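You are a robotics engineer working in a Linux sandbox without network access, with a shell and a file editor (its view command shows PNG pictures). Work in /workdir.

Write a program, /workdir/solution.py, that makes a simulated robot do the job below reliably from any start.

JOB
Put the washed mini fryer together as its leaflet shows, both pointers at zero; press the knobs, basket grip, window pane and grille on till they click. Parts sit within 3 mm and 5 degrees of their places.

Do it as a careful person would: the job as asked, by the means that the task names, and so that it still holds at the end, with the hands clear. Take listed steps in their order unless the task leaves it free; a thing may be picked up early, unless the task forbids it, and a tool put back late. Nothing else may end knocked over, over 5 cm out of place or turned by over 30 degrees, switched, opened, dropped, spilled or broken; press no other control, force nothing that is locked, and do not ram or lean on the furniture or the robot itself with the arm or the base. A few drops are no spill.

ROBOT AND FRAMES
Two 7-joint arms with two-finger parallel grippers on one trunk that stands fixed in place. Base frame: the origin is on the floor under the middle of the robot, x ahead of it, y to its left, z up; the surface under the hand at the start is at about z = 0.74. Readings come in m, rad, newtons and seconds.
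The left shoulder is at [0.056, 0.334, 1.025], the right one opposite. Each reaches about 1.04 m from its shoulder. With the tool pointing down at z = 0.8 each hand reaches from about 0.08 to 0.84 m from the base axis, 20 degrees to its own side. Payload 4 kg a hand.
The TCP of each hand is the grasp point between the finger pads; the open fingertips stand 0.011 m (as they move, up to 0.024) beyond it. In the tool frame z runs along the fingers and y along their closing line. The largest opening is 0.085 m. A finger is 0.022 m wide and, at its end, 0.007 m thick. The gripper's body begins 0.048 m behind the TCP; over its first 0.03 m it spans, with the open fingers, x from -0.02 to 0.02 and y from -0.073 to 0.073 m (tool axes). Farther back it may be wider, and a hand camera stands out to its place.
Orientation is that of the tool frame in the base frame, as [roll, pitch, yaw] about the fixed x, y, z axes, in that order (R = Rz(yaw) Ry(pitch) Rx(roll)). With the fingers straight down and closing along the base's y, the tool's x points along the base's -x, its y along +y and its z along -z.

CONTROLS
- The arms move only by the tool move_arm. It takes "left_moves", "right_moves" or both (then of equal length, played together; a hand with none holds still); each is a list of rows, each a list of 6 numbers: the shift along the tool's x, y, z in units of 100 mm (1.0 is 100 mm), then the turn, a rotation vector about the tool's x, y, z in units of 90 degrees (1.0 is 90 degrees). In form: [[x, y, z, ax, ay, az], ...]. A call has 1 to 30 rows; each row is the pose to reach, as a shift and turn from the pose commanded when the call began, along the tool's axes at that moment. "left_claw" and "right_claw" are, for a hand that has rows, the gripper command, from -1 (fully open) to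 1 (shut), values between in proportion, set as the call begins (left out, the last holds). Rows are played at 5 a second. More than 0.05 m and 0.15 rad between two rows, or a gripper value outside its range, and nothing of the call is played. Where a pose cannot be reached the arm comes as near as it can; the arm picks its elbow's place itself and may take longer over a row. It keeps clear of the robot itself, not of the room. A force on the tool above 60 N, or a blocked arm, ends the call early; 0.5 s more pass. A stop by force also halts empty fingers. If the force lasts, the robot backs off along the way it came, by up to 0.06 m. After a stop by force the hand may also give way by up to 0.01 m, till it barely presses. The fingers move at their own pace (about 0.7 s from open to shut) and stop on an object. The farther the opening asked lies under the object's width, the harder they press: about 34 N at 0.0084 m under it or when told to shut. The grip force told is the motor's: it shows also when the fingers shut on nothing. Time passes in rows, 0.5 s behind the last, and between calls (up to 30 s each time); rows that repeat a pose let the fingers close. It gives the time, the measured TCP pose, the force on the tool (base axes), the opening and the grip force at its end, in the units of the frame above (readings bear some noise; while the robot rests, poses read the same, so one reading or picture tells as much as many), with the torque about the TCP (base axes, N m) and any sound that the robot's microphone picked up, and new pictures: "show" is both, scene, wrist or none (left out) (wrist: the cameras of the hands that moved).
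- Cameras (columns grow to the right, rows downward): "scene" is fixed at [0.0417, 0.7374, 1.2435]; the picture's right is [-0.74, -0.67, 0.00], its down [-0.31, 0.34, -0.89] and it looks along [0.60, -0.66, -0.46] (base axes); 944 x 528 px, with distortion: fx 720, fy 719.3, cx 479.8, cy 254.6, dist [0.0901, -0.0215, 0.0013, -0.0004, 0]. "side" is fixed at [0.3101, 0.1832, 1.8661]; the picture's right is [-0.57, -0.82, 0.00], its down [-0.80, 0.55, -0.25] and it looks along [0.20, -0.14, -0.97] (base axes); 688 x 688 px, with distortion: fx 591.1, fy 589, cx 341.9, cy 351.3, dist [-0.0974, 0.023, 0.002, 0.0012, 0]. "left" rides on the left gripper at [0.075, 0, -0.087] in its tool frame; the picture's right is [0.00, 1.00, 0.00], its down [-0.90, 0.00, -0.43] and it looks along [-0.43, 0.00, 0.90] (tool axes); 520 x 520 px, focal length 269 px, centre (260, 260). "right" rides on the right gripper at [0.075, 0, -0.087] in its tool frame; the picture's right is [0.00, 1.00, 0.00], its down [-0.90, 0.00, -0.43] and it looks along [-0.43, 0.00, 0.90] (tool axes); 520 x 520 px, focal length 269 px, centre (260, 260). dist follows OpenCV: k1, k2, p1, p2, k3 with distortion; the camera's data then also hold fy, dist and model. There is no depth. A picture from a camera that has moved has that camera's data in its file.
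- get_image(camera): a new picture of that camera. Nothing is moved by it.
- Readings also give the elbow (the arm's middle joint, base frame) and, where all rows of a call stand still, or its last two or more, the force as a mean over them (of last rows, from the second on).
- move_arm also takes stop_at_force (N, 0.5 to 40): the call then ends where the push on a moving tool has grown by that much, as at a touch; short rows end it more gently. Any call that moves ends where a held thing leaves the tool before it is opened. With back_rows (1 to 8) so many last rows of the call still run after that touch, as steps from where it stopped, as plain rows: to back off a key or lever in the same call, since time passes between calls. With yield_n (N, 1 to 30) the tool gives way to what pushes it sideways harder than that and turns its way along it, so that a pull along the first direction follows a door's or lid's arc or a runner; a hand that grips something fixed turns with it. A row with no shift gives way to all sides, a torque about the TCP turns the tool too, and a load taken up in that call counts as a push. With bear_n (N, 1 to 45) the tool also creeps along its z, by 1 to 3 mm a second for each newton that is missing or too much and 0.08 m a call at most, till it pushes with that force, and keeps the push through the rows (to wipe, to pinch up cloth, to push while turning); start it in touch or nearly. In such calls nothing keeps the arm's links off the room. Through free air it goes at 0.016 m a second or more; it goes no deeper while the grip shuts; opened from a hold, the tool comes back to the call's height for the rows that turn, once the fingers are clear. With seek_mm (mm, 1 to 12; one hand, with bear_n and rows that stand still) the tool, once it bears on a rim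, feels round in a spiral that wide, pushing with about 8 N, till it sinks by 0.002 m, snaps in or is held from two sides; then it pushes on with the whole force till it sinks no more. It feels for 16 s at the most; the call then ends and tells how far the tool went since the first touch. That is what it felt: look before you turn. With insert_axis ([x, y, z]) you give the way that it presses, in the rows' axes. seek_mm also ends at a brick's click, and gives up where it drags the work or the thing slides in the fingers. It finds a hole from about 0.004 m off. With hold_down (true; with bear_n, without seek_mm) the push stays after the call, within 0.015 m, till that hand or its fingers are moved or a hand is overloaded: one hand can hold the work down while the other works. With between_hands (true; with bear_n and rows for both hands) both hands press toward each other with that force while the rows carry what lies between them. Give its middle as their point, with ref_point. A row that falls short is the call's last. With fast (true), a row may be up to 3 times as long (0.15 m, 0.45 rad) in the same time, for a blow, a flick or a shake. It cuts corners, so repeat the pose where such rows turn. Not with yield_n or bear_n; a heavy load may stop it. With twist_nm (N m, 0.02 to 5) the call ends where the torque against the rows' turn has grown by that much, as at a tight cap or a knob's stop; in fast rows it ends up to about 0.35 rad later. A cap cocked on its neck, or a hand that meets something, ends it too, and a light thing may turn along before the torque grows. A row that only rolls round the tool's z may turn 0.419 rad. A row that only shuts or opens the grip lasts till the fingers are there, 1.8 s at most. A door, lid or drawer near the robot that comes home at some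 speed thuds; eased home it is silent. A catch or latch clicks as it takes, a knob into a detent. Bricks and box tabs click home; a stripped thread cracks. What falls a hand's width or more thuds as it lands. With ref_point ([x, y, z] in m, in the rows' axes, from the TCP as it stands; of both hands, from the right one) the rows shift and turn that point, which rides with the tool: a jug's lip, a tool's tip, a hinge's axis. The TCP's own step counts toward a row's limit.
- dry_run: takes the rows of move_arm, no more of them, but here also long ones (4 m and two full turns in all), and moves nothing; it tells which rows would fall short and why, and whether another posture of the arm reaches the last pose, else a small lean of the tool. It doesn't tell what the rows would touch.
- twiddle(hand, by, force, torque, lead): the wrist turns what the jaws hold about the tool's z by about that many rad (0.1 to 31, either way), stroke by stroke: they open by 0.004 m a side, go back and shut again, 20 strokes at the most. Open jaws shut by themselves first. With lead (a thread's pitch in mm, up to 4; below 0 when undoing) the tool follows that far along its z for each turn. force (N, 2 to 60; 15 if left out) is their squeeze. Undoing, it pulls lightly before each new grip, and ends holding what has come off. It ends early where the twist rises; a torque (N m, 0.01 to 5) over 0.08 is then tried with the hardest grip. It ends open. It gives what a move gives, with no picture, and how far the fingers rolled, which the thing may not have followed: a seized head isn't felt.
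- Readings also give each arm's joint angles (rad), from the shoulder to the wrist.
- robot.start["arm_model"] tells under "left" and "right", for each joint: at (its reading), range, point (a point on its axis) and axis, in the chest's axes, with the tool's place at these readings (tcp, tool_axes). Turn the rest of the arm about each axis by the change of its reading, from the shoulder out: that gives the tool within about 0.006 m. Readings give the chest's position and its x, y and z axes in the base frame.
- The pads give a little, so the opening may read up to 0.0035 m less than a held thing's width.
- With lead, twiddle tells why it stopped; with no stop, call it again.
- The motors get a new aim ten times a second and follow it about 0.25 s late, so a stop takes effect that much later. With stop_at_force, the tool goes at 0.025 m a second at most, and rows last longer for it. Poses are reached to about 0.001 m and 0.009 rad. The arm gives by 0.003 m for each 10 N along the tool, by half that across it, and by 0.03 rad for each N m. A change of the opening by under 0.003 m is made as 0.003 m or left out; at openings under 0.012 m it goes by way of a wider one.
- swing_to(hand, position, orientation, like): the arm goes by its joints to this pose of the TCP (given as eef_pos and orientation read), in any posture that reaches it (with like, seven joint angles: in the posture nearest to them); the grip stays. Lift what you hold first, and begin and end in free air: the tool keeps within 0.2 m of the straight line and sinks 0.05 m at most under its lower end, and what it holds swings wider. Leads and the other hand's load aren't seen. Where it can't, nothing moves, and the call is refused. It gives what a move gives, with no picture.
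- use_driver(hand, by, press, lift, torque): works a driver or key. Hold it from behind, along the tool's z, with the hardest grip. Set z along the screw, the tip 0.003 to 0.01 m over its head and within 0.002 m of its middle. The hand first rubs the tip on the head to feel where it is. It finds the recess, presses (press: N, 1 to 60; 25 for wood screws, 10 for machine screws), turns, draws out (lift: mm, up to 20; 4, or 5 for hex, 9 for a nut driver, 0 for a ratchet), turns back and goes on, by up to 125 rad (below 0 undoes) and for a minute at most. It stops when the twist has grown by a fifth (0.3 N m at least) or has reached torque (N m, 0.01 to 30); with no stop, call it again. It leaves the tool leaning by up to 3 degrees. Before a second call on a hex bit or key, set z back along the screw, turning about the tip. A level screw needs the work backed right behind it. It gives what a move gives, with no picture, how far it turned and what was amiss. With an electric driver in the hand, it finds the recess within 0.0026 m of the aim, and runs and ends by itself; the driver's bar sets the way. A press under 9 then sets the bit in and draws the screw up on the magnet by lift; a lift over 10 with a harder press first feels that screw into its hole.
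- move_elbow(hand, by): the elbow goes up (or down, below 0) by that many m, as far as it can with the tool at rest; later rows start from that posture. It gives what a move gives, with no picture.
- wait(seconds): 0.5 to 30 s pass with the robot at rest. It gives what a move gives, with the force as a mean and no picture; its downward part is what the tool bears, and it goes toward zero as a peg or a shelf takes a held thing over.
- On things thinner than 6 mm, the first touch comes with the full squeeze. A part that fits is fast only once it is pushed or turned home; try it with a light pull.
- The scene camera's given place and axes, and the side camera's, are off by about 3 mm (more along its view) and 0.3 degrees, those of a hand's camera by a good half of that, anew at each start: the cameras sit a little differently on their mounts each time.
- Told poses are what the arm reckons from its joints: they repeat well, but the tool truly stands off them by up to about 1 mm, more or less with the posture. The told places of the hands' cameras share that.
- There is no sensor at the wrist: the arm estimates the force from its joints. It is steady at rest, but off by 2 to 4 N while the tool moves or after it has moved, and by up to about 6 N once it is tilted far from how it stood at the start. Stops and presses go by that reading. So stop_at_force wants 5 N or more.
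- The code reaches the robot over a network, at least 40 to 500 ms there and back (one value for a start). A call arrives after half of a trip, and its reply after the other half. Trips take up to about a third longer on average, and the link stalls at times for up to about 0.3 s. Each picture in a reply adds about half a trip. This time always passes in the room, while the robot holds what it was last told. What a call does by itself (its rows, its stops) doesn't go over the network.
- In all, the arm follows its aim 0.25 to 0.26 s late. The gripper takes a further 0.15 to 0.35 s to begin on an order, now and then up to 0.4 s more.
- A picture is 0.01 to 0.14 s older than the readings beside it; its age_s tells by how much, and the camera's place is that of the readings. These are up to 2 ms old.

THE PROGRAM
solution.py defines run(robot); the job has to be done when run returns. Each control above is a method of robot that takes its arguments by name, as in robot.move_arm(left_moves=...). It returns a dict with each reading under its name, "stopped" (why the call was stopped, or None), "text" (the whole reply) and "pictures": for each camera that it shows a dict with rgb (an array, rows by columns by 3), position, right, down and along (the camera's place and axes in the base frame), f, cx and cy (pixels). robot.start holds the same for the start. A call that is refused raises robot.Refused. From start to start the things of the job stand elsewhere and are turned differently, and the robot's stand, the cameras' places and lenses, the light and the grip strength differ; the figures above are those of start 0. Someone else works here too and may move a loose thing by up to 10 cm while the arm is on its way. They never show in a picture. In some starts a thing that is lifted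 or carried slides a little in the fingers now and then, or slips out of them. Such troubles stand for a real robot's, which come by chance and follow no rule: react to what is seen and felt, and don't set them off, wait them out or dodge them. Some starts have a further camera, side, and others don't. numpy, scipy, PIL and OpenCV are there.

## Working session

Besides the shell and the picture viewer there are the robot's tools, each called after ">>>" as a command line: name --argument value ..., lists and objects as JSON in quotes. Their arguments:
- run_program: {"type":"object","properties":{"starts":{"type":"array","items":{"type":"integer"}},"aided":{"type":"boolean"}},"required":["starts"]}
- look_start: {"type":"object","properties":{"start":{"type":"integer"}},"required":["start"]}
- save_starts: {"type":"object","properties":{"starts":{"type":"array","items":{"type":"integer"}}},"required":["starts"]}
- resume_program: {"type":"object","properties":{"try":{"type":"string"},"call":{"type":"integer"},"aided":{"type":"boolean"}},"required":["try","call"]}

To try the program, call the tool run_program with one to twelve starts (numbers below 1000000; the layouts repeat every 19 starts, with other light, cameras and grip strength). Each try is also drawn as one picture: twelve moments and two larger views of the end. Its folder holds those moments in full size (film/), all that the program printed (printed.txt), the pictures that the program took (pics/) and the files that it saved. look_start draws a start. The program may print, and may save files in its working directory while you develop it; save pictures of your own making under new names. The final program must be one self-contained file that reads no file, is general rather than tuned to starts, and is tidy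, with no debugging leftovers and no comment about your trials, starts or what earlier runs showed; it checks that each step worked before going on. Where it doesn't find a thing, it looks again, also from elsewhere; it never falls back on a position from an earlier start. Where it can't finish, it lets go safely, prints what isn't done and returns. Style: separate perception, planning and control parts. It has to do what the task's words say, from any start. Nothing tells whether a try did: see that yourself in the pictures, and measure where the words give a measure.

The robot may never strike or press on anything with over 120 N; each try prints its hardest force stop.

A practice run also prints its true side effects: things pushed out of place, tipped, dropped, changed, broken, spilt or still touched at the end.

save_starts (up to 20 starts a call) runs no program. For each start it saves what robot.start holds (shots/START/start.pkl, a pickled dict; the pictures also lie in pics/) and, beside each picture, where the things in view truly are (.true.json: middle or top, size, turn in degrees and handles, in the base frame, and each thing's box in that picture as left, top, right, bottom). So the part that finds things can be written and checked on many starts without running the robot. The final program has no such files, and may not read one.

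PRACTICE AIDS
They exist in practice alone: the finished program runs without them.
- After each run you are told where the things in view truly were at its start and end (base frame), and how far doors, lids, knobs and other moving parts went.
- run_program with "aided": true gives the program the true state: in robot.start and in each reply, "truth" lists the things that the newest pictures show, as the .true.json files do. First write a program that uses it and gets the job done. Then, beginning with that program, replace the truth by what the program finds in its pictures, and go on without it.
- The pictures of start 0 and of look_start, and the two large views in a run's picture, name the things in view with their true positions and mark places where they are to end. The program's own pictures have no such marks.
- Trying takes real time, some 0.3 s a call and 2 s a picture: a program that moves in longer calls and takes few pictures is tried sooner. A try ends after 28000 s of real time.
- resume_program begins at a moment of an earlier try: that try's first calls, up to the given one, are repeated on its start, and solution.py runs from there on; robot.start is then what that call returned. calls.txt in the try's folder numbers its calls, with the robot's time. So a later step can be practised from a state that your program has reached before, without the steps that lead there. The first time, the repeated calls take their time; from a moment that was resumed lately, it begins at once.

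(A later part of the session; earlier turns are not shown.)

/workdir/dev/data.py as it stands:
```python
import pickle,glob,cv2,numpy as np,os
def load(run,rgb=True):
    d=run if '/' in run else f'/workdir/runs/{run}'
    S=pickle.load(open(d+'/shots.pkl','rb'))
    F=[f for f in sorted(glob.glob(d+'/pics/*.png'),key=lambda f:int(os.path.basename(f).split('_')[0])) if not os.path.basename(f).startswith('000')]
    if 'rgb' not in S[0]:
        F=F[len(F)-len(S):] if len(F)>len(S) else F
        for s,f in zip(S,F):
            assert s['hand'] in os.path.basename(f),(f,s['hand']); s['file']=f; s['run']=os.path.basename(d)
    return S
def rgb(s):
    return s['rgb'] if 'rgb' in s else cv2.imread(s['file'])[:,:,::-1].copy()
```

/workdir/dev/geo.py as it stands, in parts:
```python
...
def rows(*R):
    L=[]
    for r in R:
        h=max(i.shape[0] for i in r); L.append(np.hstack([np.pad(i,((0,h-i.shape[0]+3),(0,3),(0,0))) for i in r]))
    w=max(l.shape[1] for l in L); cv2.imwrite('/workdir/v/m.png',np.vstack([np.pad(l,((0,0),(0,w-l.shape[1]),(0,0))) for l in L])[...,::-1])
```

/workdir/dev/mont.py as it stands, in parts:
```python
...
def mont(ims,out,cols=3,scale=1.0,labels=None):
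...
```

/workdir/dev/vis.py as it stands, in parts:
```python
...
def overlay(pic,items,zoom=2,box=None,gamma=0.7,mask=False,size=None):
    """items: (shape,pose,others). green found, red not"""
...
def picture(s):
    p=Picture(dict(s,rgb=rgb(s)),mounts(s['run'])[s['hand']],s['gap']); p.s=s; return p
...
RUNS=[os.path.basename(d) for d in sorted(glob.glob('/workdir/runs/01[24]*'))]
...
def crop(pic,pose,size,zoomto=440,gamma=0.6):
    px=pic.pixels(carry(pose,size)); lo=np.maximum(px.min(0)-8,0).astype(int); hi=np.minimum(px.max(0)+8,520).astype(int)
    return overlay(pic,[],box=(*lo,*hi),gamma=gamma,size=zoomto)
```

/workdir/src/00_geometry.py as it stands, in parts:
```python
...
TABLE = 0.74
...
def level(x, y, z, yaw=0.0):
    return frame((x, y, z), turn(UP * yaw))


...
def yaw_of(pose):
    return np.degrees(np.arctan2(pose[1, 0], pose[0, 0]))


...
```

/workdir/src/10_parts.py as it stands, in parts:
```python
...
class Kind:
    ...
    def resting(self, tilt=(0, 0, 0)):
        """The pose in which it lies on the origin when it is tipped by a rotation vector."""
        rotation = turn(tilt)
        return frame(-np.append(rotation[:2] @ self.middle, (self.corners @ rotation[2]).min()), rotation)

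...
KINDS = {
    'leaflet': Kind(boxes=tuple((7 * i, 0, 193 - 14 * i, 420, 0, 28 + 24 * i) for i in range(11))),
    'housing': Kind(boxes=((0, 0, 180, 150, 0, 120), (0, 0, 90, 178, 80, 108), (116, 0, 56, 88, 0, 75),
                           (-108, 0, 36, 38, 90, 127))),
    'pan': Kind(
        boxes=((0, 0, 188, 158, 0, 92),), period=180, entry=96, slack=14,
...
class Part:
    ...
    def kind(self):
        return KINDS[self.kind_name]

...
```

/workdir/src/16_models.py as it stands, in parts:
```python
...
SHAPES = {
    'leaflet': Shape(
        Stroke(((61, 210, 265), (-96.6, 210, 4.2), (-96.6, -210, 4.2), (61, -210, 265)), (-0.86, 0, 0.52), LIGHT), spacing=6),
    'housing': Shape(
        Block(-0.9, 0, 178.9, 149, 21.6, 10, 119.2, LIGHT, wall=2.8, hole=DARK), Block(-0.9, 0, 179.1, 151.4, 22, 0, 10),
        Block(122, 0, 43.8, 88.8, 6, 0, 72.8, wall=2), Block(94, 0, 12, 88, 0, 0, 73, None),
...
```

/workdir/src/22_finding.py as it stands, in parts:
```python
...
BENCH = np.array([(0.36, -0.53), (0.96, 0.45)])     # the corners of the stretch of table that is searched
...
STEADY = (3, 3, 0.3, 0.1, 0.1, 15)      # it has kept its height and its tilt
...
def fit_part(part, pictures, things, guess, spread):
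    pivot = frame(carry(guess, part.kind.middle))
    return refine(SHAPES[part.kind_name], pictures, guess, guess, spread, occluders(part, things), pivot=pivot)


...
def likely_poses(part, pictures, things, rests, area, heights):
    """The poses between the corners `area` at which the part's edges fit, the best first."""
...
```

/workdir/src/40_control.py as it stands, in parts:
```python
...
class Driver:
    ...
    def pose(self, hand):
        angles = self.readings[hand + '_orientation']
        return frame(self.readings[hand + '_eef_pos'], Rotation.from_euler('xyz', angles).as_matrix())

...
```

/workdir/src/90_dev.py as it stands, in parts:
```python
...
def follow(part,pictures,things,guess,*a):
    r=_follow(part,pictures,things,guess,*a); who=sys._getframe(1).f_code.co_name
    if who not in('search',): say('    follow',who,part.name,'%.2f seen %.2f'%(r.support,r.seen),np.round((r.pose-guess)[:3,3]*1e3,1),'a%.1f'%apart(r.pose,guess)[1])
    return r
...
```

```bash
cd /workdir; for d in runs/016*; do echo "## $d"; awk '/^=====/{p=$2" "$3} /SEATED/{ if ($0 !~ /[0-9][0-9][0-9]\./ && $0 !~ /[0-9][0-9]\.[0-9]/) print p,$0}' $d/log.txt | sed 's/ cpu//;s/  */ /g' | tr '\n' ';'; echo; done
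```

```text
## runs/016_start40
oil pan SEATED True [0.5 0.6 0.1] a0.1;heating unit SEATED True [ 0.2 0.5 -0.7] a0.3;temperature knob SEATED True [ 1.2 -0.1 0.6] a0.3;timer knob SEATED True [1.2 0. 0.7] a0.6;basket SEATED True [ 1.5 -1. -1. ] a0.1;basket grip SEATED False [ 0.7 -0.3 3. ] a1.0;
## runs/016_start41
oil pan SEATED True [-0.5 0.7 -0.1] a0.0;heating unit SEATED True [1.3 0.1 0. ] a0.2;temperature knob SEATED True [ 1.3 -0. 0.4] a0.2;
## runs/016_start42
oil pan SEATED True [ 0.3 0. -0.1] a0.2;heating unit SEATED True [ 1.7 -0.1 -0.5] a0.3;temperature knob SEATED True [ 1.2 -0.1 0.3] a0.4;timer knob SEATED True [1.1 0.1 0.3] a0.9;basket SEATED True [ 1. -0.7 -0.8] a0.1;basket grip SEATED True [ 0.5 -0.3 0.5] a0.2;cover SEATED True [ 0.4 -0.3 0.3] a0.1;
## runs/016_start43
oil pan SEATED True [-0.4 0.3 -0. ] a0.1;heating unit SEATED True [ 0.7 0.6 -0.2] a0.4;temperature knob SEATED True [ 1.3 -0. 0.2] a0.1;timer knob SEATED True [1.3 0.2 0. ] a0.7;basket SEATED True [ 0.7 0.2 -0.7] a0.1;basket grip SEATED True [ 0.3 -0.6 0.5] a0.2;cover SEATED True [ 1.1 0.9 -0.1] a0.5;window pane SEATED True [-0.3 0.3 0.1] a0.7;grease filter SEATED True [-0.3 -0.1 -1.9] a2.8;charcoal filter SEATED True [ 0.7 -0.1 0.4] a0.6;grille SEATED True [0.2 0.1 0. ] a0.2;
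## runs/016_start44
oil pan SEATED True [-0.7 0.1 -0.2] a0.3;heating unit SEATED True [ 1.5 0.7 -0.2] a0.3;temperature knob SEATED True [ 1.3 -0. 0.1] a0.1;timer knob SEATED True [ 1.2 0.2 -0. ] a1.4;basket SEATED True [ 1.3 -1.1 -0.1] a0.5;basket grip SEATED True [ 0.5 -0.1 0.3] a0.4;cover SEATED True [-1. 0.1 0.3] a0.1;window pane SEATED True [ 0.4 -0.3 0. ] a0.3;grease filter SEATED True [-1. 0.2 -0.8] a0.1;charcoal filter SEATED True [-0.9 -0.9 -0. ] a0.2;grille SEATED True [ 0.2 -0.1 0. ] a0.0;
## runs/016_start45
oil pan SEATED True [-0.3 0.4 -0.3] a0.2;heating unit SEATED True [ 1.9 -0.4 0.7] a0.1;temperature knob SEATED True [ 1.2 -0. -0.1] a1.0;timer knob SEATED True [ 1.1 0.1 -0.1] a0.4;
## runs/016_start46
oil pan SEATED True [ 0.2 0. -0.2] a0.0;heating unit SEATED True [ 0.7 -0.3 -0.5] a0.2;temperature knob SEATED True [1.2 0. 0.3] a0.5;timer knob SEATED True [1.2 0.1 0.2] a0.2;basket SEATED True [ 1.2 -0.7 -0.2] a0.2;basket grip SEATED True [ 0.3 -0.6 0.3] a0.5;cover SEATED True [-0. 0.8 0.4] a0.1;window pane SEATED True [-0.4 0.3 0. ] a0.4;grease filter SEATED True [ 1.4 -0.6 -0.5] a0.1;charcoal filter SEATED True [ 1. -1.1 -0.2] a0.2;grille SEATED True [ 0.2 -0.1 0.3] a0.1;
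## runs/016_start47
```

```bash
cd /workdir; ls runs/016_start41; cat runs/016_start41/printed.txt | head -30; grep -n -A40 '===== heating' runs/016_start41/log.txt | cut -c1-190
```

```text
calls.txt
film
film.png
log.txt
mounts.pkl
pics
printed.txt
shots.pkl
solution.py
the timer knob is not in the fingers; trying again
the timer knob is not to be seen; trying again
the timer knob is not to be seen; trying again
the timer knob is not to be seen; trying again
the timer knob is not to be seen; trying again
the timer knob is not to be seen; trying again
the timer knob is not to be seen; trying again
the timer knob is not to be seen; trying again
Not done: timer knob, basket, basket grip, cover, window pane, grease filter pad, charcoal filter pad, grille
83:===== heating unit cpu 47 wall 269
84-53 137 travel<look_at<inspect  r [0.5703, -0.235, 1.0529] n8 F[-3.6, -0.6, -0.4] g84.8/0 E-0.32/0.02  
85-54 PIC r look_at<inspect<locate
86-    follow measure heating unit 0.91 seen 1.00 [ 0.  -0.3 -0.4] a0.3
87-    follow measure heating unit 0.91 seen 1.00 [ 0.   0.1 -0.4] a0.1
88-  MEASURE heating unit (0.6177 -0.2338 0.7401 y0.1 t0.4) 
89-  SEATED False [ -16.4 -184.5  -40. ] a0.0
90-  TAKE ('right',) spin -90 lean [-0. 28.] w 52 (0.6177 -0.2338 0.7400 y0.1 t0.0) -> (0.6339 -0.0493 0.7801 y0.0 t0.0)
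91-55 142 travel<take<bring  r [0.7005, -0.2433, 0.9255] n15 F[-0.2, -1.0, -0.8] g74.8/0 E-0.45/0.09  
92-56 PIC r take<bring<fit
93-    follow take heating unit 0.92 seen 0.85 [-0.4 -0.4  0.1] a0.2
94-57 144 shift<take<bring  r [0.7001, -0.2452, 0.9053] n3 F[0.4, -1.1, -2.2] g74.8/0 E-0.46/0.09  
95-58 147 lower<take<bring {'stop_at_force': 7} r [0.7003, -0.2453, 0.8627] n12 F[-0.3, 1.9, -0.3] g74.8/0 E-0.46/0.10  
96-59 149 grip<take<bring  r [0.7, -0.2454, 0.863] n1 F[-0.9, 0.9, -0.4] g52.0/37 E-0.46/0.10  
97-60 150 rise<convey<insert  r [0.6999, -0.2448, 0.8873] n3 F[0.5, 1.2, -5.4] g52.0/37 E-0.46/0.10  
98-61 153 convey<insert<bring  r [0.7163, -0.06, 1.0013] n13 F[-0.9, 0.4, -5.5] g52.0/36 E-0.32/0.05  
99-62 PIC r check_hold<insert<bring
100-  GAUGE 0.89 d[ 0.6 -0.3  0.1] a0.2 
101-    follow check_host oil pan 0.77 seen 0.28 [ 0.4  0.1 -0.1] a0.0
102-63 156 insert<bring<fit  r [0.7172, -0.0596, 0.9926] n3 F[0.4, -0.3, -6.2] g52.0/36 E-0.32/0.05  
103-64 162 lower<insert<bring {'stop_at_force': 7} r [0.7173, -0.0596, 0.9066] n25 F[0.1, 0.1, -1.7] g52.0/36 E-0.33/0.07 STOP  25 (right hand): touch; the commanded pose now lies on the row
104-65 163 lower<insert<bring {'stop_at_force': 7} r [0.7173, -0.0596, 0.9066] n3 F[-0.3, 0.3, -3.1] g52.0/37 E-0.33/0.07 STOP  3 (right hand): touch; the commanded pose now lies on the row'
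105-66 PIC r check_hold<insert<bring
106-  GAUGE 0.90 d[ 0.7 -0.3 -4. ] a0.1 NOTE slid
107-67 165 grip<release<insert  r [0.7174, -0.0596, 0.9068] n1 F[-0.6, -0.6, 0.2] g61.6/0 E-0.33/0.07  
108-68 166 rise<release<insert  r [0.7172, -0.0601, 0.9612] n4 F[-1.0, 0.9, -2.5] g61.6/0 E-0.33/0.06  
109-69 170 travel<look_at<inspect  r [0.5856, -0.0506, 1.0923] n15 F[-1.0, 0.5, 0.3] g85.2/0 E-0.21/0.02  
110-70 PIC r look_at<inspect<locate
111-    follow measure heating unit 0.92 seen 1.00 [1.1 0.1 0. ] a0.1
112-    follow measure heating unit 0.92 seen 1.00 [0.  0.2 0.1] a0.3
113-  MEASURE heating unit (0.6355 -0.0490 0.7801 y0.2 t0.2) 
114-    follow check_host oil pan 0.74 seen 1.00 [-0.1  0.1  0. ] a0.0
115-  SEATED True [1.3 0.1 0. ] a0.2
116-===== temperature knob cpu 51 wall 321
117-71 174 travel<park<travel  r [0.4304, -0.3498, 1.039] n12 F[-1.7, 1.8, -1.2] g85.2/0 E-0.34/0.01  
118-72 178 travel<look_at<inspect  l [0.6816, 0.1564, 0.857] n14 F[-0.4, -0.9, 0.3] g85.2/0 E0.25/0.01  
119-73 PIC l look_at<inspect<locate
120-    follow measure temperature knob 0.96 seen 1.00 [ 0.3 -0.9  0. ] a0.9
121-    follow measure temperature knob 0.96 seen 1.00 [ 0.1 -0.   0.5] a0.9
122-  MEASURE temperature knob (0.7394 0.1546 0.7406 y-9.4 t0.0) 
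123-  SEATED False [  23.5  231.1 -168.8] a9.6
```

```bash
cd /workdir; ls start0/pics v shots | head -80; ls shots/0/pics 2>/dev/null; python3 -c "
import json,glob
for f in sorted(glob.glob('shots/0/pics/*.true.json'))[:1]:
    print(f); 
    for t in json.load(open(f)): print(t)
" | cut -c1-400
```

```text
shots:
0
1
10
11
12
13
14
15
16
17
18
2
3
4
5
6
7
8
9

start0/pics:
000_left.json
000_left.png
000_right.json
000_right.png
000_scene.json
000_scene.png
000_side.json
000_side.png

v:
a.png
b.png
m.png
m_cover.png
m_housing.png
m_knob.png
000_left.json
000_left.png
000_left.true.json
000_right.json
000_right.png
000_right.true.json
000_scene.json
000_scene.png
000_scene.true.json
000_side.json
000_side.png
000_side.true.json
shots/0/pics/000_left.true.json
time_s
things
```

View /workdir/runs/016_start45/film.png

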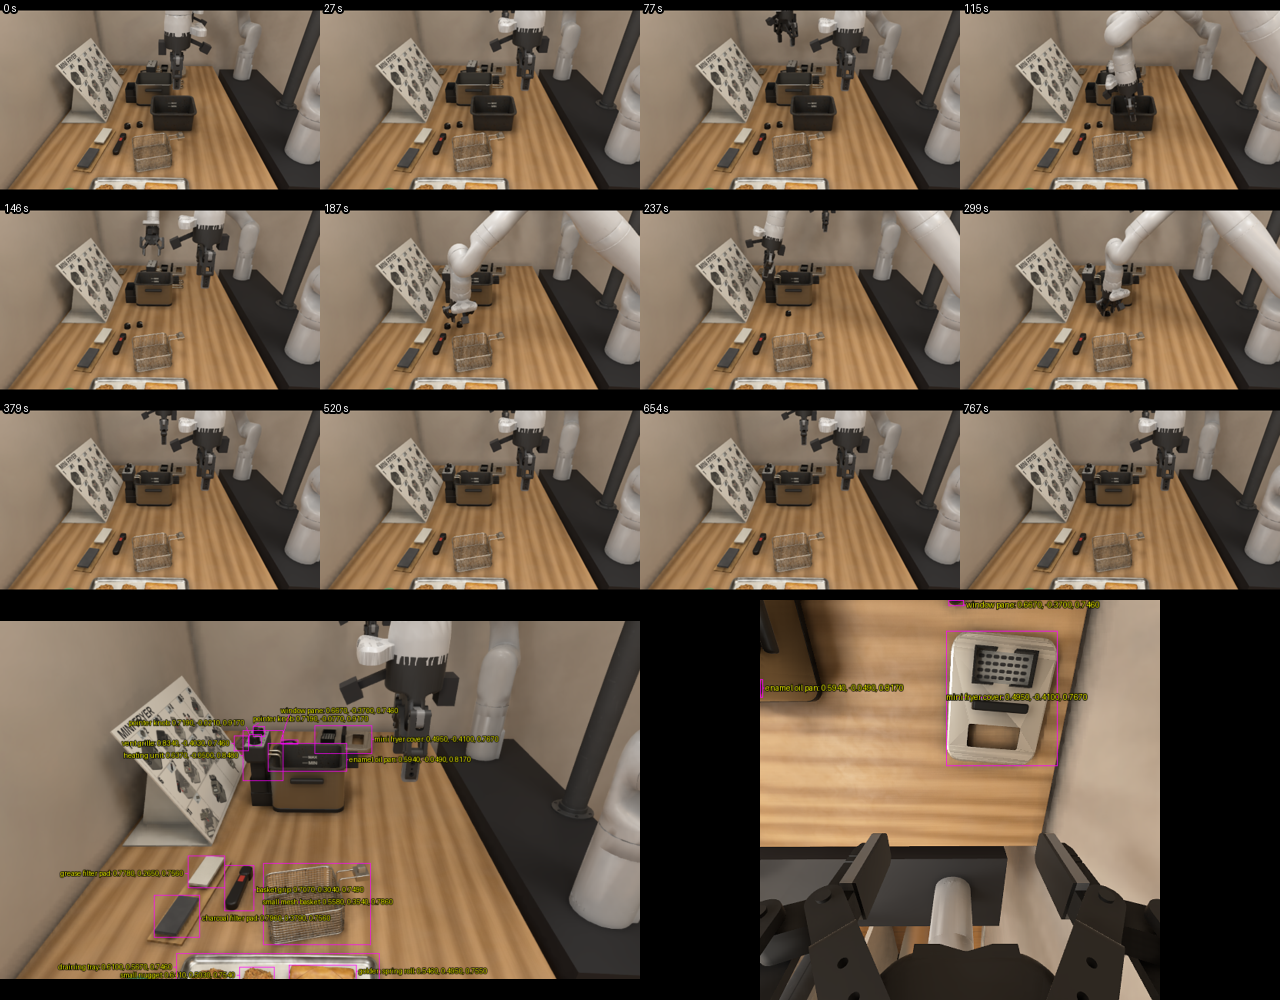

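```bash
cd /workdir; grep -n 'basket' runs/016_start45/log.txt | head -8 | cut -c1-160; grep -A14 '===== basket' runs/016_start45/log.txt | cut -c1-160; echo; grep -A75 '===== window' runs/016_start42/log.txt | grep -v 'travel<' | cut -c1-170
```

```text
23:  SEARCH basket None
26:  SEARCH basket grip (0.7073 0.3033 0.7401 y-97.4 t0.0)
43:  SEARCH basket None
243:===== basket cpu 80 wall 534
256:  SEARCH basket None
269:  SEARCH basket None
270:  SETBACK the basket is not to be seen
286:  SEARCH basket None
===== basket cpu 80 wall 534
146 327 travel<park<travel  r [0.4304, -0.3515, 1.0402] n12 F[1.3, -0.1, -0.3] g85.2/0 E-0.34/0.00  
147 329 travel<look_at<survey  l [0.4785, 0.2489, 1.0302] n5 F[0.4, -0.9, 0.8] g85.2/0 E0.30/0.01  
148 PIC l look_at<survey<locate
149 331 travel<look_at<survey  l [0.6791, 0.2641, 1.0225] n8 F[1.5, -1.1, 0.1] g85.2/0 E0.28/0.02  
150 PIC l look_at<survey<locate
151 334 travel<park<travel  l [0.4292, 0.3506, 1.0406] n9 F[1.8, -1.8, 0.2] g85.2/0 E0.33/0.01  
152 337 travel<look_at<survey  r [0.6191, -0.0507, 1.0318] n11 F[0.7, 0.3, 0.2] g85.2/0 E-0.20/0.01  
153 PIC r look_at<survey<locate
154 340 travel<look_at<survey  r [0.6982, -0.3305, 1.0231] n10 F[-0.4, 0.2, -0.4] g85.2/0 E-0.34/0.01  
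155 PIC r look_at<survey<locate
156 342 travel<look_at<survey  r [0.498, -0.3194, 1.0315] n8 F[0.7, -0.8, -0.3] g85.2/0 E-0.34/0.01  
157 PIC r look_at<survey<locate
  SEARCH basket None
158 352 travel<park<travel  r [0.4289, -0.35, 1.0404] n4 F[1.0, 0.0, 0.2] g85.2/0 E-0.34/0.01  

===== window pane cpu 65 wall 560
154 PIC r look_at<inspect<locate
    follow measure window pane 0.98 seen 1.00 [-0.3  0.3  0.6] a0.1
    follow measure window pane 0.98 seen 1.00 [-0.1 -0.   0.5] a0.8
  MEASURE window pane (0.7105 -0.4061 0.7405 y1.4 t0.0) 
  SEATED False [ 166.2 -354.2 -134.5] a1.7
  TAKE ('right',) spin -89 lean [0. 0.] w 50 (0.7105 -0.4061 0.7400 y1.4 t0.0) -> (0.5461 -0.0511 0.8745 y-0.3 t0.0)
156 PIC r take<bring<fit
    follow take window pane 0.95 seen 1.00 [0.2 0.3 0.4] a0.0
157 359 shift<take<bring  r [0.7111, -0.4053, 0.7802] n3 F[-0.2, 0.7, -2.0] g66.5/0 E-0.43/0.05  
158 360 lower<take<bring {'stop_at_force': 7} r [0.711, -0.4053, 0.7671] n5 F[-0.2, 1.0, -0.2] g66.5/0 E-0.43/0.05  
159 362 grip<take<bring  r [0.711, -0.4052, 0.7673] n1 F[-0.4, 0.9, -0.2] g49.9/33 E-0.43/0.05  
160 363 rise<convey<insert  r [0.7113, -0.4049, 0.7928] n3 F[0.2, 1.3, -1.4] g49.9/32 E-0.43/0.05  
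161 366 convey<insert<bring  r [0.6118, -0.1914, 0.9552] n20 F[0.5, 0.1, -0.6] g13.7/2 E-0.32/0.06 STOP  12 (right hand): the held thing left the tool HEARD thud
162 368 convey<insert<bring   
  SETBACK the window pane is not in the fingers
163 369 rise<recover<fit  r [0.6115, -0.1913, 0.9953] n4 F[-0.3, -0.5, -1.0] g0.0/27 E-0.32/0.06  
165 PIC r look_at<inspect_alone<locate_fryer
    follow inspect_alone cover 0.90 seen 1.00 [-0.3 -0.5  0. ] a0.1
167 PIC r look_at<inspect<locate
    follow measure window pane 0.06 seen 1.00 [  4.7 -11.2  -0. ] a0.0
    follow measure window pane 0.06 seen 1.00 [ 0.6 -0.9  3. ] a3.7
  MEASURE window pane None 
169 PIC r look_at<inspect<locate
    follow measure window pane 0.06 seen 1.00 [  4.4 -11.1  -0. ] a0.3
    follow measure window pane 0.06 seen 1.00 [ 0.7 -1.1  2.7] a3.9
  MEASURE window pane None 
171 PIC r look_at<locate<fit
  SEARCH window pane (0.5300 -0.2296 0.7395 y21.4 t0.0)
173 PIC r look_at<inspect<locate
    follow measure window pane 0.72 seen 1.00 [-1.   0.  -0.9] a0.1
    follow measure window pane 0.76 seen 1.00 [-0.2 -0.2 -1.5] a1.2
  MEASURE window pane (0.5290 -0.2296 0.7381 y21.6 t0.1) 
  SEATED False [ -16.2 -178.1 -134.5] a21.8
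  TAKE ('right',) spin 112 lean [0. 0.] w 50 (0.5290 -0.2296 0.7400 y21.6 t0.0) -> (0.5458 -0.0517 0.8746 y-0.2 t0.0)
175 PIC r take<bring<fit
    follow take window pane 0.65 seen 1.00 [ 0.4 -0.1 -1.2] a0.1
  SETBACK the window pane has moved
176 395 rise<recover<fit  r [0.5293, -0.2289, 0.8402] n3 F[0.2, 0.4, -0.5] g66.5/0 E-0.23/0.05  
178 PIC r look_at<inspect_alone<locate_fryer
    follow inspect_alone cover 0.90 seen 1.00 [ 0.3 -0.1  0.1] a0.1
180 PIC r look_at<inspect<locate
    follow measure window pane 0.70 seen 1.00 [ 0.   0.2 -1. ] a0.0
    follow measure window pane 0.76 seen 1.00 [-0.2 -0.3 -1.8] a1.4
  MEASURE window pane (0.5291 -0.2295 0.7383 y21.6 t0.0) 
  SEATED False [ -16.2 -177.9 -134.6] a21.8
  TAKE ('right',) spin 112 lean [0. 0.] w 50 (0.5291 -0.2295 0.7400 y21.6 t0.0) -> (0.5461 -0.0517 0.8747 y-0.3 t0.0)
182 PIC r take<bring<fit
    follow take window pane 0.65 seen 1.00 [ 0.  -0.3 -1.3] a0.1
  SETBACK the window pane has moved
183 409 rise<recover<fit  r [0.5292, -0.2287, 0.8416] n3 F[-0.4, 1.3, -1.5] g66.5/0 E-0.22/0.06  
185 PIC r look_at<inspect_alone<locate_fryer
    follow inspect_alone cover 0.87 seen 1.00 [-0.1  0.1  0.2] a0.0
187 PIC r look_at<inspect<locate
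    follow measure window pane 0.71 seen 1.00 [ 0.1  0.1 -1. ] a0.0
    follow measure window pane 0.76 seen 1.00 [-0.2 -0.2 -1.6] a1.2
  MEASURE window pane (0.5292 -0.2294 0.7384 y21.6 t0.0) 
  SEATED False [ -16.  -178.  -134.8] a21.8
  TAKE ('right',) spin 112 lean [0. 0.] w 50 (0.5292 -0.2294 0.7400 y21.6 t0.0) -> (0.5461 -0.0516 0.8750 y-0.3 t0.1)
189 PIC r take<bring<fit
    follow take window pane 0.52 seen 1.00 [-0.3  0.6 -1.2] a0.1
  SETBACK the window pane has moved
```

```bash
cd /workdir; grep -A32 '===== oil' runs/016_start47/log.txt | cut -c1-250;  grep -A32 '===== oil' runs/016_start46/log.txt | tail -18| cut -c1-250
```

```text
===== oil pan cpu 32 wall 163
20 72 travel<park<travel  r [0.4295, -0.35, 1.0413] n12 F[-0.4, 2.3, 0.9] g85.2/0 E-0.34/0.00  
21 74 travel<look_at<inspect  l [0.4461, 0.1558, 0.9792] n8 F[2.0, -0.7, 0.2] g85.2/0 E0.29/0.02  
22 PIC l look_at<inspect<locate
    follow measure oil pan 0.94 seen 0.96 [-0.4  0.1 -0.1] a0.0
    follow measure oil pan 0.94 seen 0.96 [ 0. -0. -0.] a0.0
  MEASURE oil pan (0.4976 0.1560 0.7401 y173.5 t0.1) 
  SEATED False [  94.5 -206.4  -31. ] a6.7
  TAKE ('right', 'left') spin 173 lean [-10.   1.] w 11 (0.4976 0.1560 0.7400 y173.5 t0.0) -> (0.5928 -0.0501 0.7710 y-179.8 t0.0)
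23 79 travel<take<bring  r [0.4936, 0.0317, 0.8871] n15 F[-0.3, 1.4, 1.6] g30.0/0 E-0.17/0.03  
24 81 travel<take<bring  l [0.51, 0.2786, 0.8872] n7 F[1.2, -0.3, 0.7] g30.0/0 E0.33/0.02  
25 82 shift<take<bring  l [0.5099, 0.229, 0.8866] n4 F[2.7, -0.7, 1.0] g30.0/0 E0.30/0.02 r [0.4933, 0.0822, 0.8869] n4 F[-0.3, 1.9, -0.4] g30.0/0 E-0.13/0.02  
26 PIC r take<bring<fit
27 PIC l take<bring<fit
    follow take oil pan 0.86 seen 0.67 [0.1 0.1 0.4] a0.1
    follow take oil pan 0.91 seen 0.65 [0.4 0.4 0.1] a0.0
28 85 shift<take<bring  l [0.5115, 0.2285, 0.8684] n3 F[2.5, -0.6, 1.2] g30.0/0 E0.30/0.02 r [0.4947, 0.0828, 0.8675] n3 F[-0.4, 3.0, -1.1] g30.0/0 E-0.13/0.02  
29 88 lower<take<bring {'stop_at_force': 7} l [0.5108, 0.2283, 0.8374] n9 F[1.2, -2.4, 2.4] g30.0/0 E0.30/0.03 r [0.4948, 0.0825, 0.8376] n9 F[-0.5, 0.7, -1.0] g30.0/0 E-0.13/0.02  
30 89 grip<take<bring  l [0.5109, 0.2282, 0.8376] n1 F[1.2, -2.7, 3.0] g11.6/35 E0.30/0.03 r [0.4948, 0.0828, 0.8379] n1 F[-0.4, 0.4, -0.8] g11.6/35 E-0.13/0.02  
31 90 rise<convey<insert  l [0.5111, 0.2282, 0.8627] n3 F[0.4, -0.4, -1.6] g11.6/35 E0.30/0.03 r [0.495, 0.0829, 0.863] n3 F[-0.4, -0.5, -1.8] g11.6/35 E-0.13/0.02  
32 92 convey<insert<bring  l [0.5135, 0.2234, 0.9758] n14 F[2.4, -0.2, 1.4] g0.0/28 E0.30/0.02 r [0.4968, 0.0778, 0.9748] n14 F[0.3, 1.6, -3.7] g10.8/34 E-0.14/0.02 STOP  5 (left hand): the held thing left the tool 
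33 94 convey<insert<bring   
  SETBACK the oil pan is not in the fingers
34 95 rise<put_back<recover  l [0.5133, 0.2234, 1.0059] n3 F[1.0, 0.3, 1.2] g0.0/28 E0.31/0.02  
35 97 travel<park<put_back  l [0.4295, 0.3501, 1.0401] n7 F[2.7, -1.2, 0.9] g85.2/0 E0.34/0.01  
36 98 rise<convey<set_down  r [0.4965, 0.0772, 1.0] n3 F[0.1, -0.4, -2.0] g10.8/35 E-0.14/0.02  
37 100 convey<set_down<put_back  r [0.4932, 0.0827, 0.9522] n4 F[-0.3, 1.6, -2.5] g10.8/35 E-0.14/0.02  
38 104 lower<set_down<put_back {'stop_at_force': 7} r [0.4943, 0.0817, 0.888] n30 F[0.0, -0.5, -3.0] g10.8/35 E-0.13/0.02 STOP  19 (right hand): touch; the commanded pose now lies on the row's line, as far along as the tool got 
39 106 lower<set_down<put_back {'stop_at_force': 7} r [0.4942, 0.0827, 0.8841] n15 F[-0.1, -0.4, -1.8] g10.8/35 E-0.14/0.02 STOP  4 (right hand): touch; the commanded pose now lies on the row's line, as far along as the tool got 
40 107 lower<set_down<put_back {'stop_at_force': 7} r [0.4937, 0.0826, 0.8843] n14 F[-2.1, -1.1, -1.5] g10.8/35 E-0.13/0.02 STOP  3 (right hand): touch; the commanded pose now lies on the row's line, as far along as the tool got 
41 109 grip<release<set_down  r [0.4939, 0.0824, 0.8831] n1 F[-1.5, -2.2, -0.5] g18.0/1 E-0.13/0.02  
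42 110 rise<release<set_down  r [0.4938, 0.0834, 0.9388] n4 F[-1.6, 0.8, 0.4] g18.0/0 E-0.14/0.02  
43 112 rise<recover<fit  r [0.4943, 0.0836, 0.9787] n4 F[0.4, 0.6, 0.0] g18.0/0 E-0.14/0.02  
    follow take oil pan 0.86 seen 0.71 [ 0.3  0.6 -0.1] a0.0
28 90 shift<take<bring  l [0.5061, 0.2188, 0.8673] n3 F[1.6, 2.0, 0.7] g29.6/0 E0.30/0.02 r [0.4882, 0.072, 0.8672] n3 F[1.0, 1.1, 1.2] g29.6/0 E-0.13/0.02  
29 93 lower<take<bring {'stop_at_force': 7} l [0.5058, 0.219, 0.837] n9 F[1.4, 2.1, 1.4] g29.6/0 E0.29/0.02 r [0.4873, 0.0726, 0.8367] n9 F[2.5, -0.1, 4.1] g29.6/0 E-0.12/0.02  
30 95 grip<take<bring  l [0.5059, 0.2182, 0.8373] n1 F[1.4, 0.7, 2.0] g11.6/36 E0.30/0.02 r [0.4878, 0.073, 0.8371] n1 F[2.5, 1.2, 3.2] g11.6/35 E-0.13/0.02  
31 96 rise<convey<insert  l [0.5062, 0.2179, 0.8618] n3 F[1.1, -0.3, -1.1] g11.6/36 E0.30/0.02 r [0.4884, 0.0728, 0.8614] n3 F[1.4, 2.0, -0.5] g11.6/36 E-0.13/0.02  
32 100 convey<insert<bring  l [0.5886, 0.0234, 0.9757] n14 F[1.0, -0.2, -1.8] g10.8/35 E0.20/0.02 r [0.5889, -0.1226, 0.9758] n14 F[0.2, 2.5, 2.2] g11.2/35 E-0.27/0.03  
33 PIC r check_hold<insert<bring
34 102 insert<bring<fit  l [0.5881, 0.0234, 0.9677] n3 F[1.0, -2.7, -1.4] g10.8/36 E0.20/0.02 r [0.5881, -0.1228, 0.9686] n3 F[0.6, 2.9, 2.2] g11.2/36 E-0.27/0.03  
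35 104 lower<insert<bring {'stop_at_force': 7} l [0.5886, 0.021, 0.958] n27 F[1.4, -1.8, -1.1] g10.8/36 E0.20/0.02 r [0.588, -0.1246, 0.9554] n27 F[0.9, 0.0, 1.5] g11.2/36 E-0.27/0.03 STOP  6 (left hand): touch; the commanded pose now lies on the row
36 105 lower<insert<bring {'stop_at_force': 7} l [0.5891, 0.021, 0.9572] n25 F[3.2, -2.4, -2.2] g10.8/36 E0.20/0.02 r [0.588, -0.1241, 0.9523] n25 F[-1.0, -2.0, 2.0] g11.2/36 E-0.27/0.03 STOP  3 (left hand): touch; the commanded pose now lies on the 
37 107 lower<insert<bring {'stop_at_force': 7} l [0.5895, 0.0202, 0.9563] n24 F[2.9, -1.9, -2.5] g10.8/36 E0.20/0.02 r [0.5879, -0.1246, 0.9488] n24 F[0.0, -1.8, 2.7] g11.2/36 E-0.27/0.03 STOP  3 (left hand): touch; the commanded pose now lies on the
38 108 shift<insert<bring  l [0.5886, 0.0249, 0.981] n3 F[2.8, -2.6, -0.2] g10.8/35 E0.21/0.02 r [0.5889, -0.1208, 0.9799] n3 F[1.1, 3.6, -2.1] g11.2/36 E-0.27/0.03  
39 110 shift<insert<bring  l [0.5885, 0.0246, 0.9765] n3 F[3.1, -1.9, -0.3] g10.8/36 E0.21/0.02 r [0.5891, -0.121, 0.9761] n3 F[0.6, 3.5, 0.1] g11.2/36 E-0.27/0.03  
40 PIC r check_hold<insert<bring
41 111 insert<bring<fit  l [0.5879, 0.0238, 0.9686] n3 F[2.0, -2.5, -0.3] g10.8/35 E0.20/0.02 r [0.5878, -0.122, 0.968] n3 F[1.0, 5.3, 0.7] g11.2/35 E-0.27/0.03  
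42 113 lower<insert<bring {'stop_at_force': 7} l [0.5878, 0.0211, 0.9584] n27 F[1.6, -0.3, -0.5] g10.8/36 E0.20/0.02 r [0.5879, -0.1244, 0.955] n27 F[-0.8, 0.4, 0.3] g11.2/36 E-0.27/0.03 STOP  6 (left hand): touch; the commanded pose now lies on the 
43 115 lower<insert<bring {'stop_at_force': 7} l [0.588, 0.0198, 0.9578] n25 F[2.1, 0.2, 0.2] g10.8/36 E0.20/0.02 r [0.5876, -0.1255, 0.9538] n25 F[0.8, -1.5, 1.4] g11.2/36 E-0.27/0.03 STOP  3 (left hand): touch; the commanded pose now lies on the ro
44 116 lower<insert<bring {'stop_at_force': 7} l [0.5885, 0.0198, 0.9566] n25 F[2.9, -1.8, -1.9] g10.8/36 E0.20/0.02 r [0.5882, -0.1249, 0.9517] n25 F[-0.3, -0.9, 3.1] g11.2/36 E-0.26/0.03 STOP  4 (left hand): touch; the commanded pose now lies on th
```

```bash
cd /workdir; for d in runs/01[2-6]*; do awk -v d=$(basename $d) '/^=====/{p=$2" "$3} /left the tool|thud/{print d,p,$0}' $d/log.txt | sed 's/ cpu//;s/  */ /g;s/F\[[^]]*\]//g;s/E-*[0-9.]*\/[0-9.]*//g;s/the held thing left the tool/LEFT/;s/<[a-z_<]*//' | cut -c1-170; done; echo; grep -c 'NOTE slid' runs/016*/log.txt
```

```text
012_start27 timer knob 89 184 convey l [0.72, 0.0975, 0.9163] n12  g0.0/23 STOP 5 (left hand): LEFT; the commanded pose is now the measured one 
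012_start30 oil pan 31 69 convey l [0.562, 0.1439, 0.9879] n13  g0.0/28 r [0.5779, 0.0004, 0.9926] n13  g10.8/34 STOP 7 (left hand): LEFT; the commanded pose is now the m
014_start31 basket 117 215 lower {'stop_at_force': 7} l [0.4828, -0.0494, 0.9067] n22  g0.0/25 STOP 21 (left hand): LEFT; the commanded pose is now the measured one 
014_start31 grease filter 220 398 convey l [0.6443, -0.0489, 0.9312] n16  g26.8/0 STOP 16 (left hand): LEFT; the commanded pose is now the measured one 
014_start34 basket 110 189 convey l [0.468, 0.1735, 0.952] n21  g0.0/25 STOP 10 (left hand): LEFT; the commanded pose is now the measured one 
016_start41 timer knob 100 233 convey l [0.7403, 0.0807, 0.9303] n12  g0.0/27  STOP 6 (left hand): LEFT HEARD thud
016_start42 window pane 161 366 convey r [0.6118, -0.1914, 0.9552] n20  g13.7/2  STOP 12 (right hand): LEFT HEARD thud
016_start45 timer knob 100 234 convey l [0.6998, 0.1051, 0.9198] n13  g0.0/34  STOP 6 (left hand): LEFT 
016_start46 basket 153 341 convey l [0.4339, 0.2065, 0.9184] n20  g0.0/27  STOP 7 (left hand): LEFT 
016_start47 oil pan 32 92 convey l [0.5135, 0.2234, 0.9758] n14  g0.0/28  r [0.4968, 0.0778, 0.9748] n14  g10.8/34  STOP 5 (left hand): LEFT 

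runs/016_start40/log.txt:3
runs/016_start41/log.txt:1
runs/016_start42/log.txt:0
runs/016_start43/log.txt:1
runs/016_start44/log.txt:1
runs/016_start45/log.txt:1
runs/016_start46/log.txt:1
runs/016_start47/log.txt:0awk: fatal: cannot open file `runs/013_start30/log.txt' for reading: No such file or directory
```

```bash
cd /workdir; cat dev/mont.py; cat > dev/r1.py <<'E'
from vis import *
out=[]
S=load('016_start42'); s=[s for s in S if s['n']==175][0]; p=picture(s); P=s['poses']['window pane'][0]
out.append(overlay(p,[(SHAPES['pane'],P,[])],size=440)); out.append(crop(p,P,KINDS['pane'].corners))
s=[s for s in S if s['n']==156][0]; p=picture(s); P=s['poses']['window pane'][0]; out.append(crop(p,P,KINDS['pane'].corners))
S=load('016_start45'); s=[s for s in S if s['n']==148][0]; p=picture(s)
b=Part('basket','basket'); g=level(0.558,0.354,TABLE,13+90); 
for yaw in (13,103,193,283):
    r=follow(b,[p],[],level(0.558,0.354,TABLE,yaw)); print(yaw,r.support,r.seen,r.pose[:3,3],yaw_of(r.pose))
out.append(overlay(p,[],box=(0,0,520,520),size=440))
S=load('016_start47'); s=[s for s in S if s['n']>44][1]; out.append(overlay(picture(s),[],box=(0,0,520,520),size=440))
S=load('016_start41'); s=[s for s in S if s['why'].startswith('look_at<locate')][0]; out.append(overlay(picture(s),[],box=(0,0,520,520),size=440))
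mont(out,3,'/workdir/v/a.png')
E
cd dev; python3 r1.py
```

```text
import sys,pickle,numpy as np,cv2
def mont(ims,out,cols=3,scale=1.0,labels=None):
    ims=[cv2.resize(i,None,fx=scale,fy=scale,interpolation=cv2.INTER_CUBIC if scale>1 else cv2.INTER_AREA) for i in ims]
    h=max(i.shape[0] for i in ims); w=max(i.shape[1] for i in ims)
    rows=(len(ims)+cols-1)//cols
    M=np.zeros((rows*h,cols*w,3),np.uint8)
    for k,i in enumerate(ims):
        i=np.ascontiguousarray(i)
        if labels: cv2.putText(i,str(labels[k]),(4,16),0,0.55,(0,255,0),2)
        M[(k//cols)*h:(k//cols)*h+i.shape[0],(k%cols)*w:(k%cols)*w+i.shape[1]]=i
    cv2.imwrite(out,M[:,:,::-1])
if __name__=='__main__':
    S=pickle.load(open(sys.argv[1],'rb'))
    idx=eval(sys.argv[2]); cols=int(sys.argv[3]); sc=float(sys.argv[4]); rows=int(sys.argv[5]) if len(sys.argv)>5 else 520
    g=float(sys.argv[6]) if len(sys.argv)>6 else 1.0
    mont([(255*(S[i]['rgb'][:rows]/255.)**g).astype(np.uint8) for i in idx],'/workdir/v/m.png',cols,sc,[f"{i} {S[i]['tag']}" for i in idx])
13 0.7814157650837021 1.0 [0.55882843 0.35445588 0.74021533] 12.853274637321702
103 0.17669952335922956 1.0 [0.55798145 0.35380578 0.73994793] 102.6121392614372
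193 0.2760554954221254 0.9870941030753783 [0.55704752 0.35417028 0.74001235] -166.69029373470124
283 0.24071835800013008 1.0 [0.56830662 0.35228407 0.73999892] -77.28070957643853Traceback (most recent call last):
  File "/workdir/dev/r1.py", line 13, in <module>
    mont(out,3,'/workdir/v/a.png')
    ~~~~^^^^^^^^^^^^^^^^^^^^^^^^^^
  File "/workdir/dev/mont.py", line 5, in mont
    rows=(len(ims)+cols-1)//cols
          ~~~~~~~~^~~~~
TypeError: unsupported operand type(s) for +: 'int' and 'str'
```

```bash
cd /workdir/dev; sed -i "s#mont(out,3,'/workdir/v/a.png')#mont(out,'/workdir/v/a.png',3)#" r1.py; python3 r1.py
```

```text
13 0.7814157650837021 1.0 [0.55882843 0.35445588 0.74021533] 12.853274637321702
103 0.17669952335922956 1.0 [0.55798145 0.35380578 0.73994793] 102.6121392614372
193 0.2760554954221254 0.9870941030753783 [0.55704752 0.35417028 0.74001235] -166.69029373470124
283 0.24071835800013008 1.0 [0.56830662 0.35228407 0.73999892] -77.28070957643853
```

View /workdir/v/a.png

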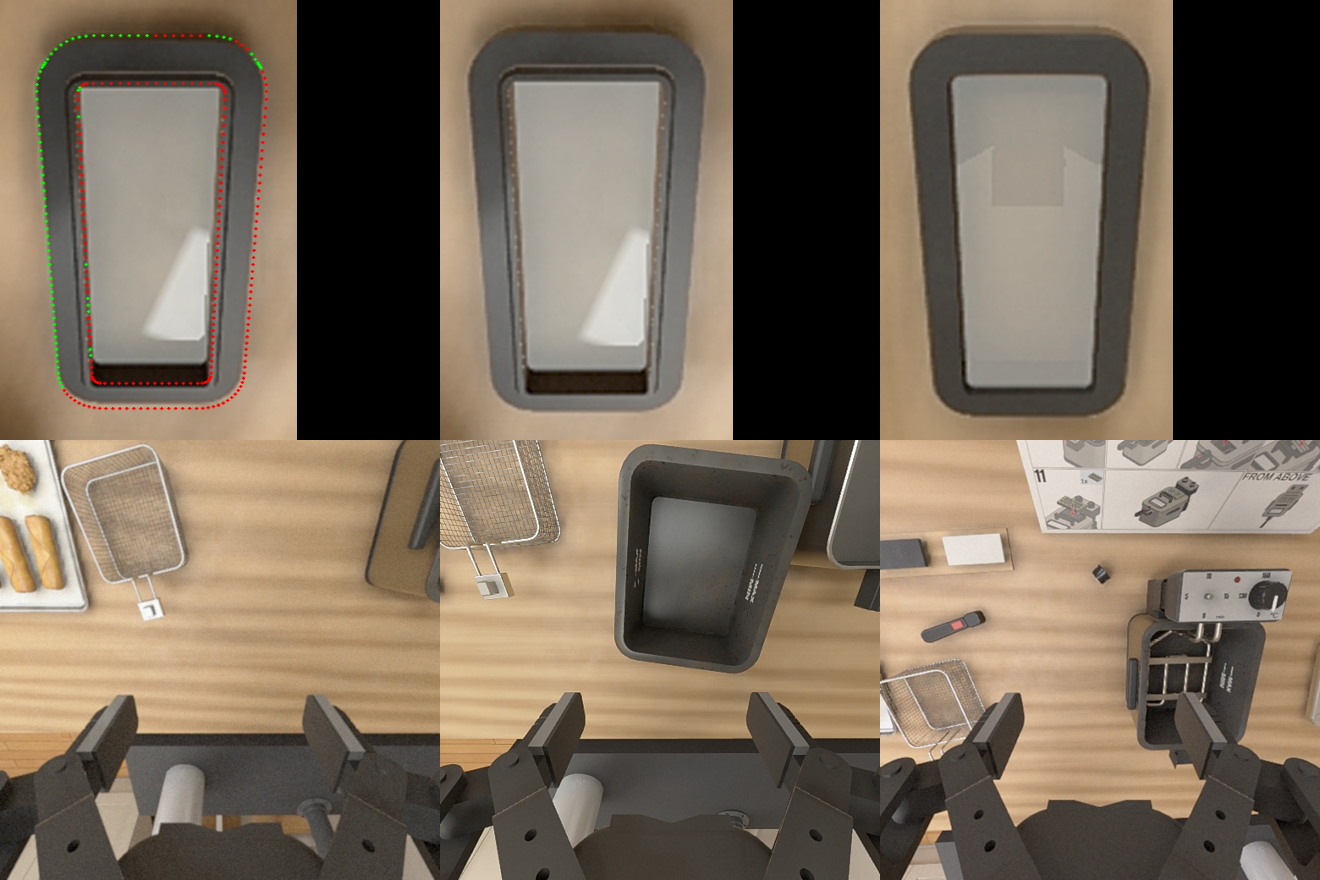

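```bash
cd /workdir/dev; cat > r2.py <<'E'
from vis import *
for run in RUNS:
    S=load(run); rows=[]
    for s in S:
        T={t['name']:t for t in s['truth']}
        h=T.get('heating unit'); 
        if h and abs(h['centre'][1]+0.05)<0.01 and h['centre'][2]<0.852:
            r=(s['part'][:5],round(h['centre'][0]*1e3,1),round(h['centre'][2]*1e3,1),h['tilt'])
            if not rows or rows[-1][1:]!=r[1:]: rows.append(r)
    hs=[t['centre'][0] for s in S for t in s['truth'] if t['name']=='mini fryer housing']
    b=[(t['centre'],t['tilt']) for s in S for t in s['truth'] if t['name']=='small mesh basket']
    print(run[4:],hs[0],hs[-1],rows,b[-1])
S=load('016_start45'); P=[picture(s) for s in S[2:7]]; b=Part('basket','basket')
r=follow(b,P,[],level(0.558,0.354,TABLE,13)); print(r.support,r.seen)
for p in P: v=fit_part(b,[p],[],r.pose,STEADY); print('%.2f %.2f'%(v.support,v.seen))
for _,pose in zip(range(4),likely_poses(b,P,[],[b.kind.resting()],BENCH,[0.0])): print(pose[:3,3],yaw_of(pose))
E
python3 r2.py
```

```text
start23 0.603 0.602 [] ([0.553, 0.345, 0.786], 0)
start27 0.603 0.603 [('heati', 635.0, 848.0, 0)] ([0.483, 0.337, 0.786], 0)
start30 0.603 0.603 [] ([0.562, 0.357, 0.786], 0)
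start35 0.603 0.603 [('heati', 635.0, 848.0, 0), ('tempe', 636.0, 848.0, 0), ('baske', 634.0, 847.0, 2)] ([0.555, -0.05, 0.835], 1)
start20 0.603 0.603 [('heati', 635.0, 848.0, 0), ('tempe', 636.0, 848.0, 0), ('baske', 634.0, 847.0, 2), ('windo', 634.0, 847.0, 1)] ([0.557, -0.051, 0.835], 1)
start21 0.603 0.603 [('heati', 635.0, 848.0, 0), ('timer', 636.0, 848.0, 0), ('baske', 634.0, 847.0, 2)] ([0.556, -0.051, 0.835], 1)
start22 0.603 0.603 [('heati', 635.0, 848.0, 0), ('baske', 634.0, 847.0, 1), ('baske', 634.0, 847.0, 2)] ([0.558, -0.049, 0.835], 1)
start24 0.603 0.603 [('heati', 635.0, 848.0, 0), ('timer', 636.0, 848.0, 0), ('baske', 634.0, 847.0, 2), ('cover', 635.0, 848.0, 1), ('cover', 634.0, 847.0, 1)] ([0.552, -0.051, 0.836], 1)
start25 0.603 0.603 [('heati', 635.0, 848.0, 0), ('timer', 636.0, 848.0, 0), ('baske', 634.0, 847.0, 2), ('windo', 634.0, 847.0, 1), ('greas', 634.0, 847.0, 2)] ([0.555, -0.049, 0.835], 1)
start26 0.603 0.603 [('heati', 635.0, 848.0, 0), ('tempe', 636.0, 848.0, 0), ('baske', 634.0, 847.0, 2)] ([0.556, -0.05, 0.835], 1)
start28 0.603 0.603 [('heati', 635.0, 848.0, 0), ('baske', 634.0, 847.0, 1), ('baske', 634.0, 847.0, 2), ('windo', 634.0, 847.0, 1), ('charc', 634.0, 847.0, 2)] ([0.555, -0.05, 0.835], 1)
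start29 0.603 0.603 [('heati', 635.0, 848.0, 0), ('baske', 634.0, 847.0, 1), ('baske', 634.0, 847.0, 2), ('cover', 634.0, 847.0, 1), ('windo', 635.0, 847.0, 1)] ([0.555, -0.051, 0.836], 1)
start31 0.603 0.603 [('heati', 635.0, 848.0, 0), ('baske', 634.0, 847.0, 2), ('baske', 636.0, 848.0, 0), ('baske', 634.0, 847.0, 2), ('windo', 634.0, 847.0, 1)] ([0.554, -0.051, 0.835], 1)
start32 0.603 0.603 [('heati', 636.0, 848.0, 0), ('baske', 634.0, 847.0, 2), ('cover', 635.0, 847.0, 1), ('cover', 634.0, 847.0, 2), ('windo', 635.0, 847.0, 1), ('greas', 634.0, 847.0, 1), ('charc', 634.0, 847.0, 2)] ([0.555, -0.051, 0.835], 1)
start33 0.603 0.603 [('heati', 636.0, 848.0, 0), ('baske', 634.0, 847.0, 2), ('windo', 634.0, 847.0, 1), ('greas', 634.0, 847.0, 2)] ([0.555, -0.05, 0.835], 1)
start34 0.603 0.603 [('heati', 635.0, 848.0, 0), ('baske', 634.0, 848.0, 1), ('baske', 634.0, 847.0, 1)] ([0.556, -0.05, 0.836], 1)
0.7080840342843917 1.0
0.77 1.00
0.68 0.87
0.00 0.00
0.00 0.00
0.00 0.00
[0.56   0.3508 0.74  ] 15.000000000000002
[0.604  0.3684 0.74  ] -165.00000000000003
[ 0.492  -0.4156  0.74  ] 89.99999999999999
[ 0.5272 -0.3892  0.74  ] 180.0
```

```bash
cd /workdir/dev; cat > r3.py <<'E'
from vis import *
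S=load('016_start43'); out=[]
for s in S:
    if s['part'] in('basket','basket grip') and ('check_hold' in s['why'] or 'inspect' in s['why']):
        P=s['poses'][s['part']][0]
        if P[2,3]>0.77:
            p=picture(s); H=s['poses']['housing'][0]
            out.append(crop(p,H,np.array(list(product((-.14,-.06),(-.04,.04),(.1,.14)))),gamma=0.5))
s=[s for s in S if 'inspect' in s['why']][0]; p=picture(s); out.append(crop(p,s['poses']['housing'][0],np.array(list(product((-.14,-.06),(-.04,.04),(.1,.14)))),gamma=0.5))
mont(out[:6],'/workdir/v/a.png',3)
E
python3 r3.py; ls /workdir/runs/00[2-9]*/ | head -60 | tr '\n' ' '
```

```text
/workdir/runs/002_start0/: calls.txt film film.png pics printed.txt shots.pkl solution.py  /workdir/runs/003_start0/: calls.txt film film.png pics printed.txt shots.pkl solution.py  /workdir/runs/004_start0/: calls.txt cams.pkl film film.png pics printed.txt shots.pkl solution.py  /workdir/runs/005_start0/: calls.txt film film.png pics printed.txt shots.pkl solution.py  /workdir/runs/006_start0/: calls.txt film film.png pics printed.txt shots.pkl solution.py  /workdir/runs/007_start0/: calls.txt film film.png pics printed.txt shots.pkl solution.py  /workdir/runs/008_start0/: calls.txt film film.png pics 
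```

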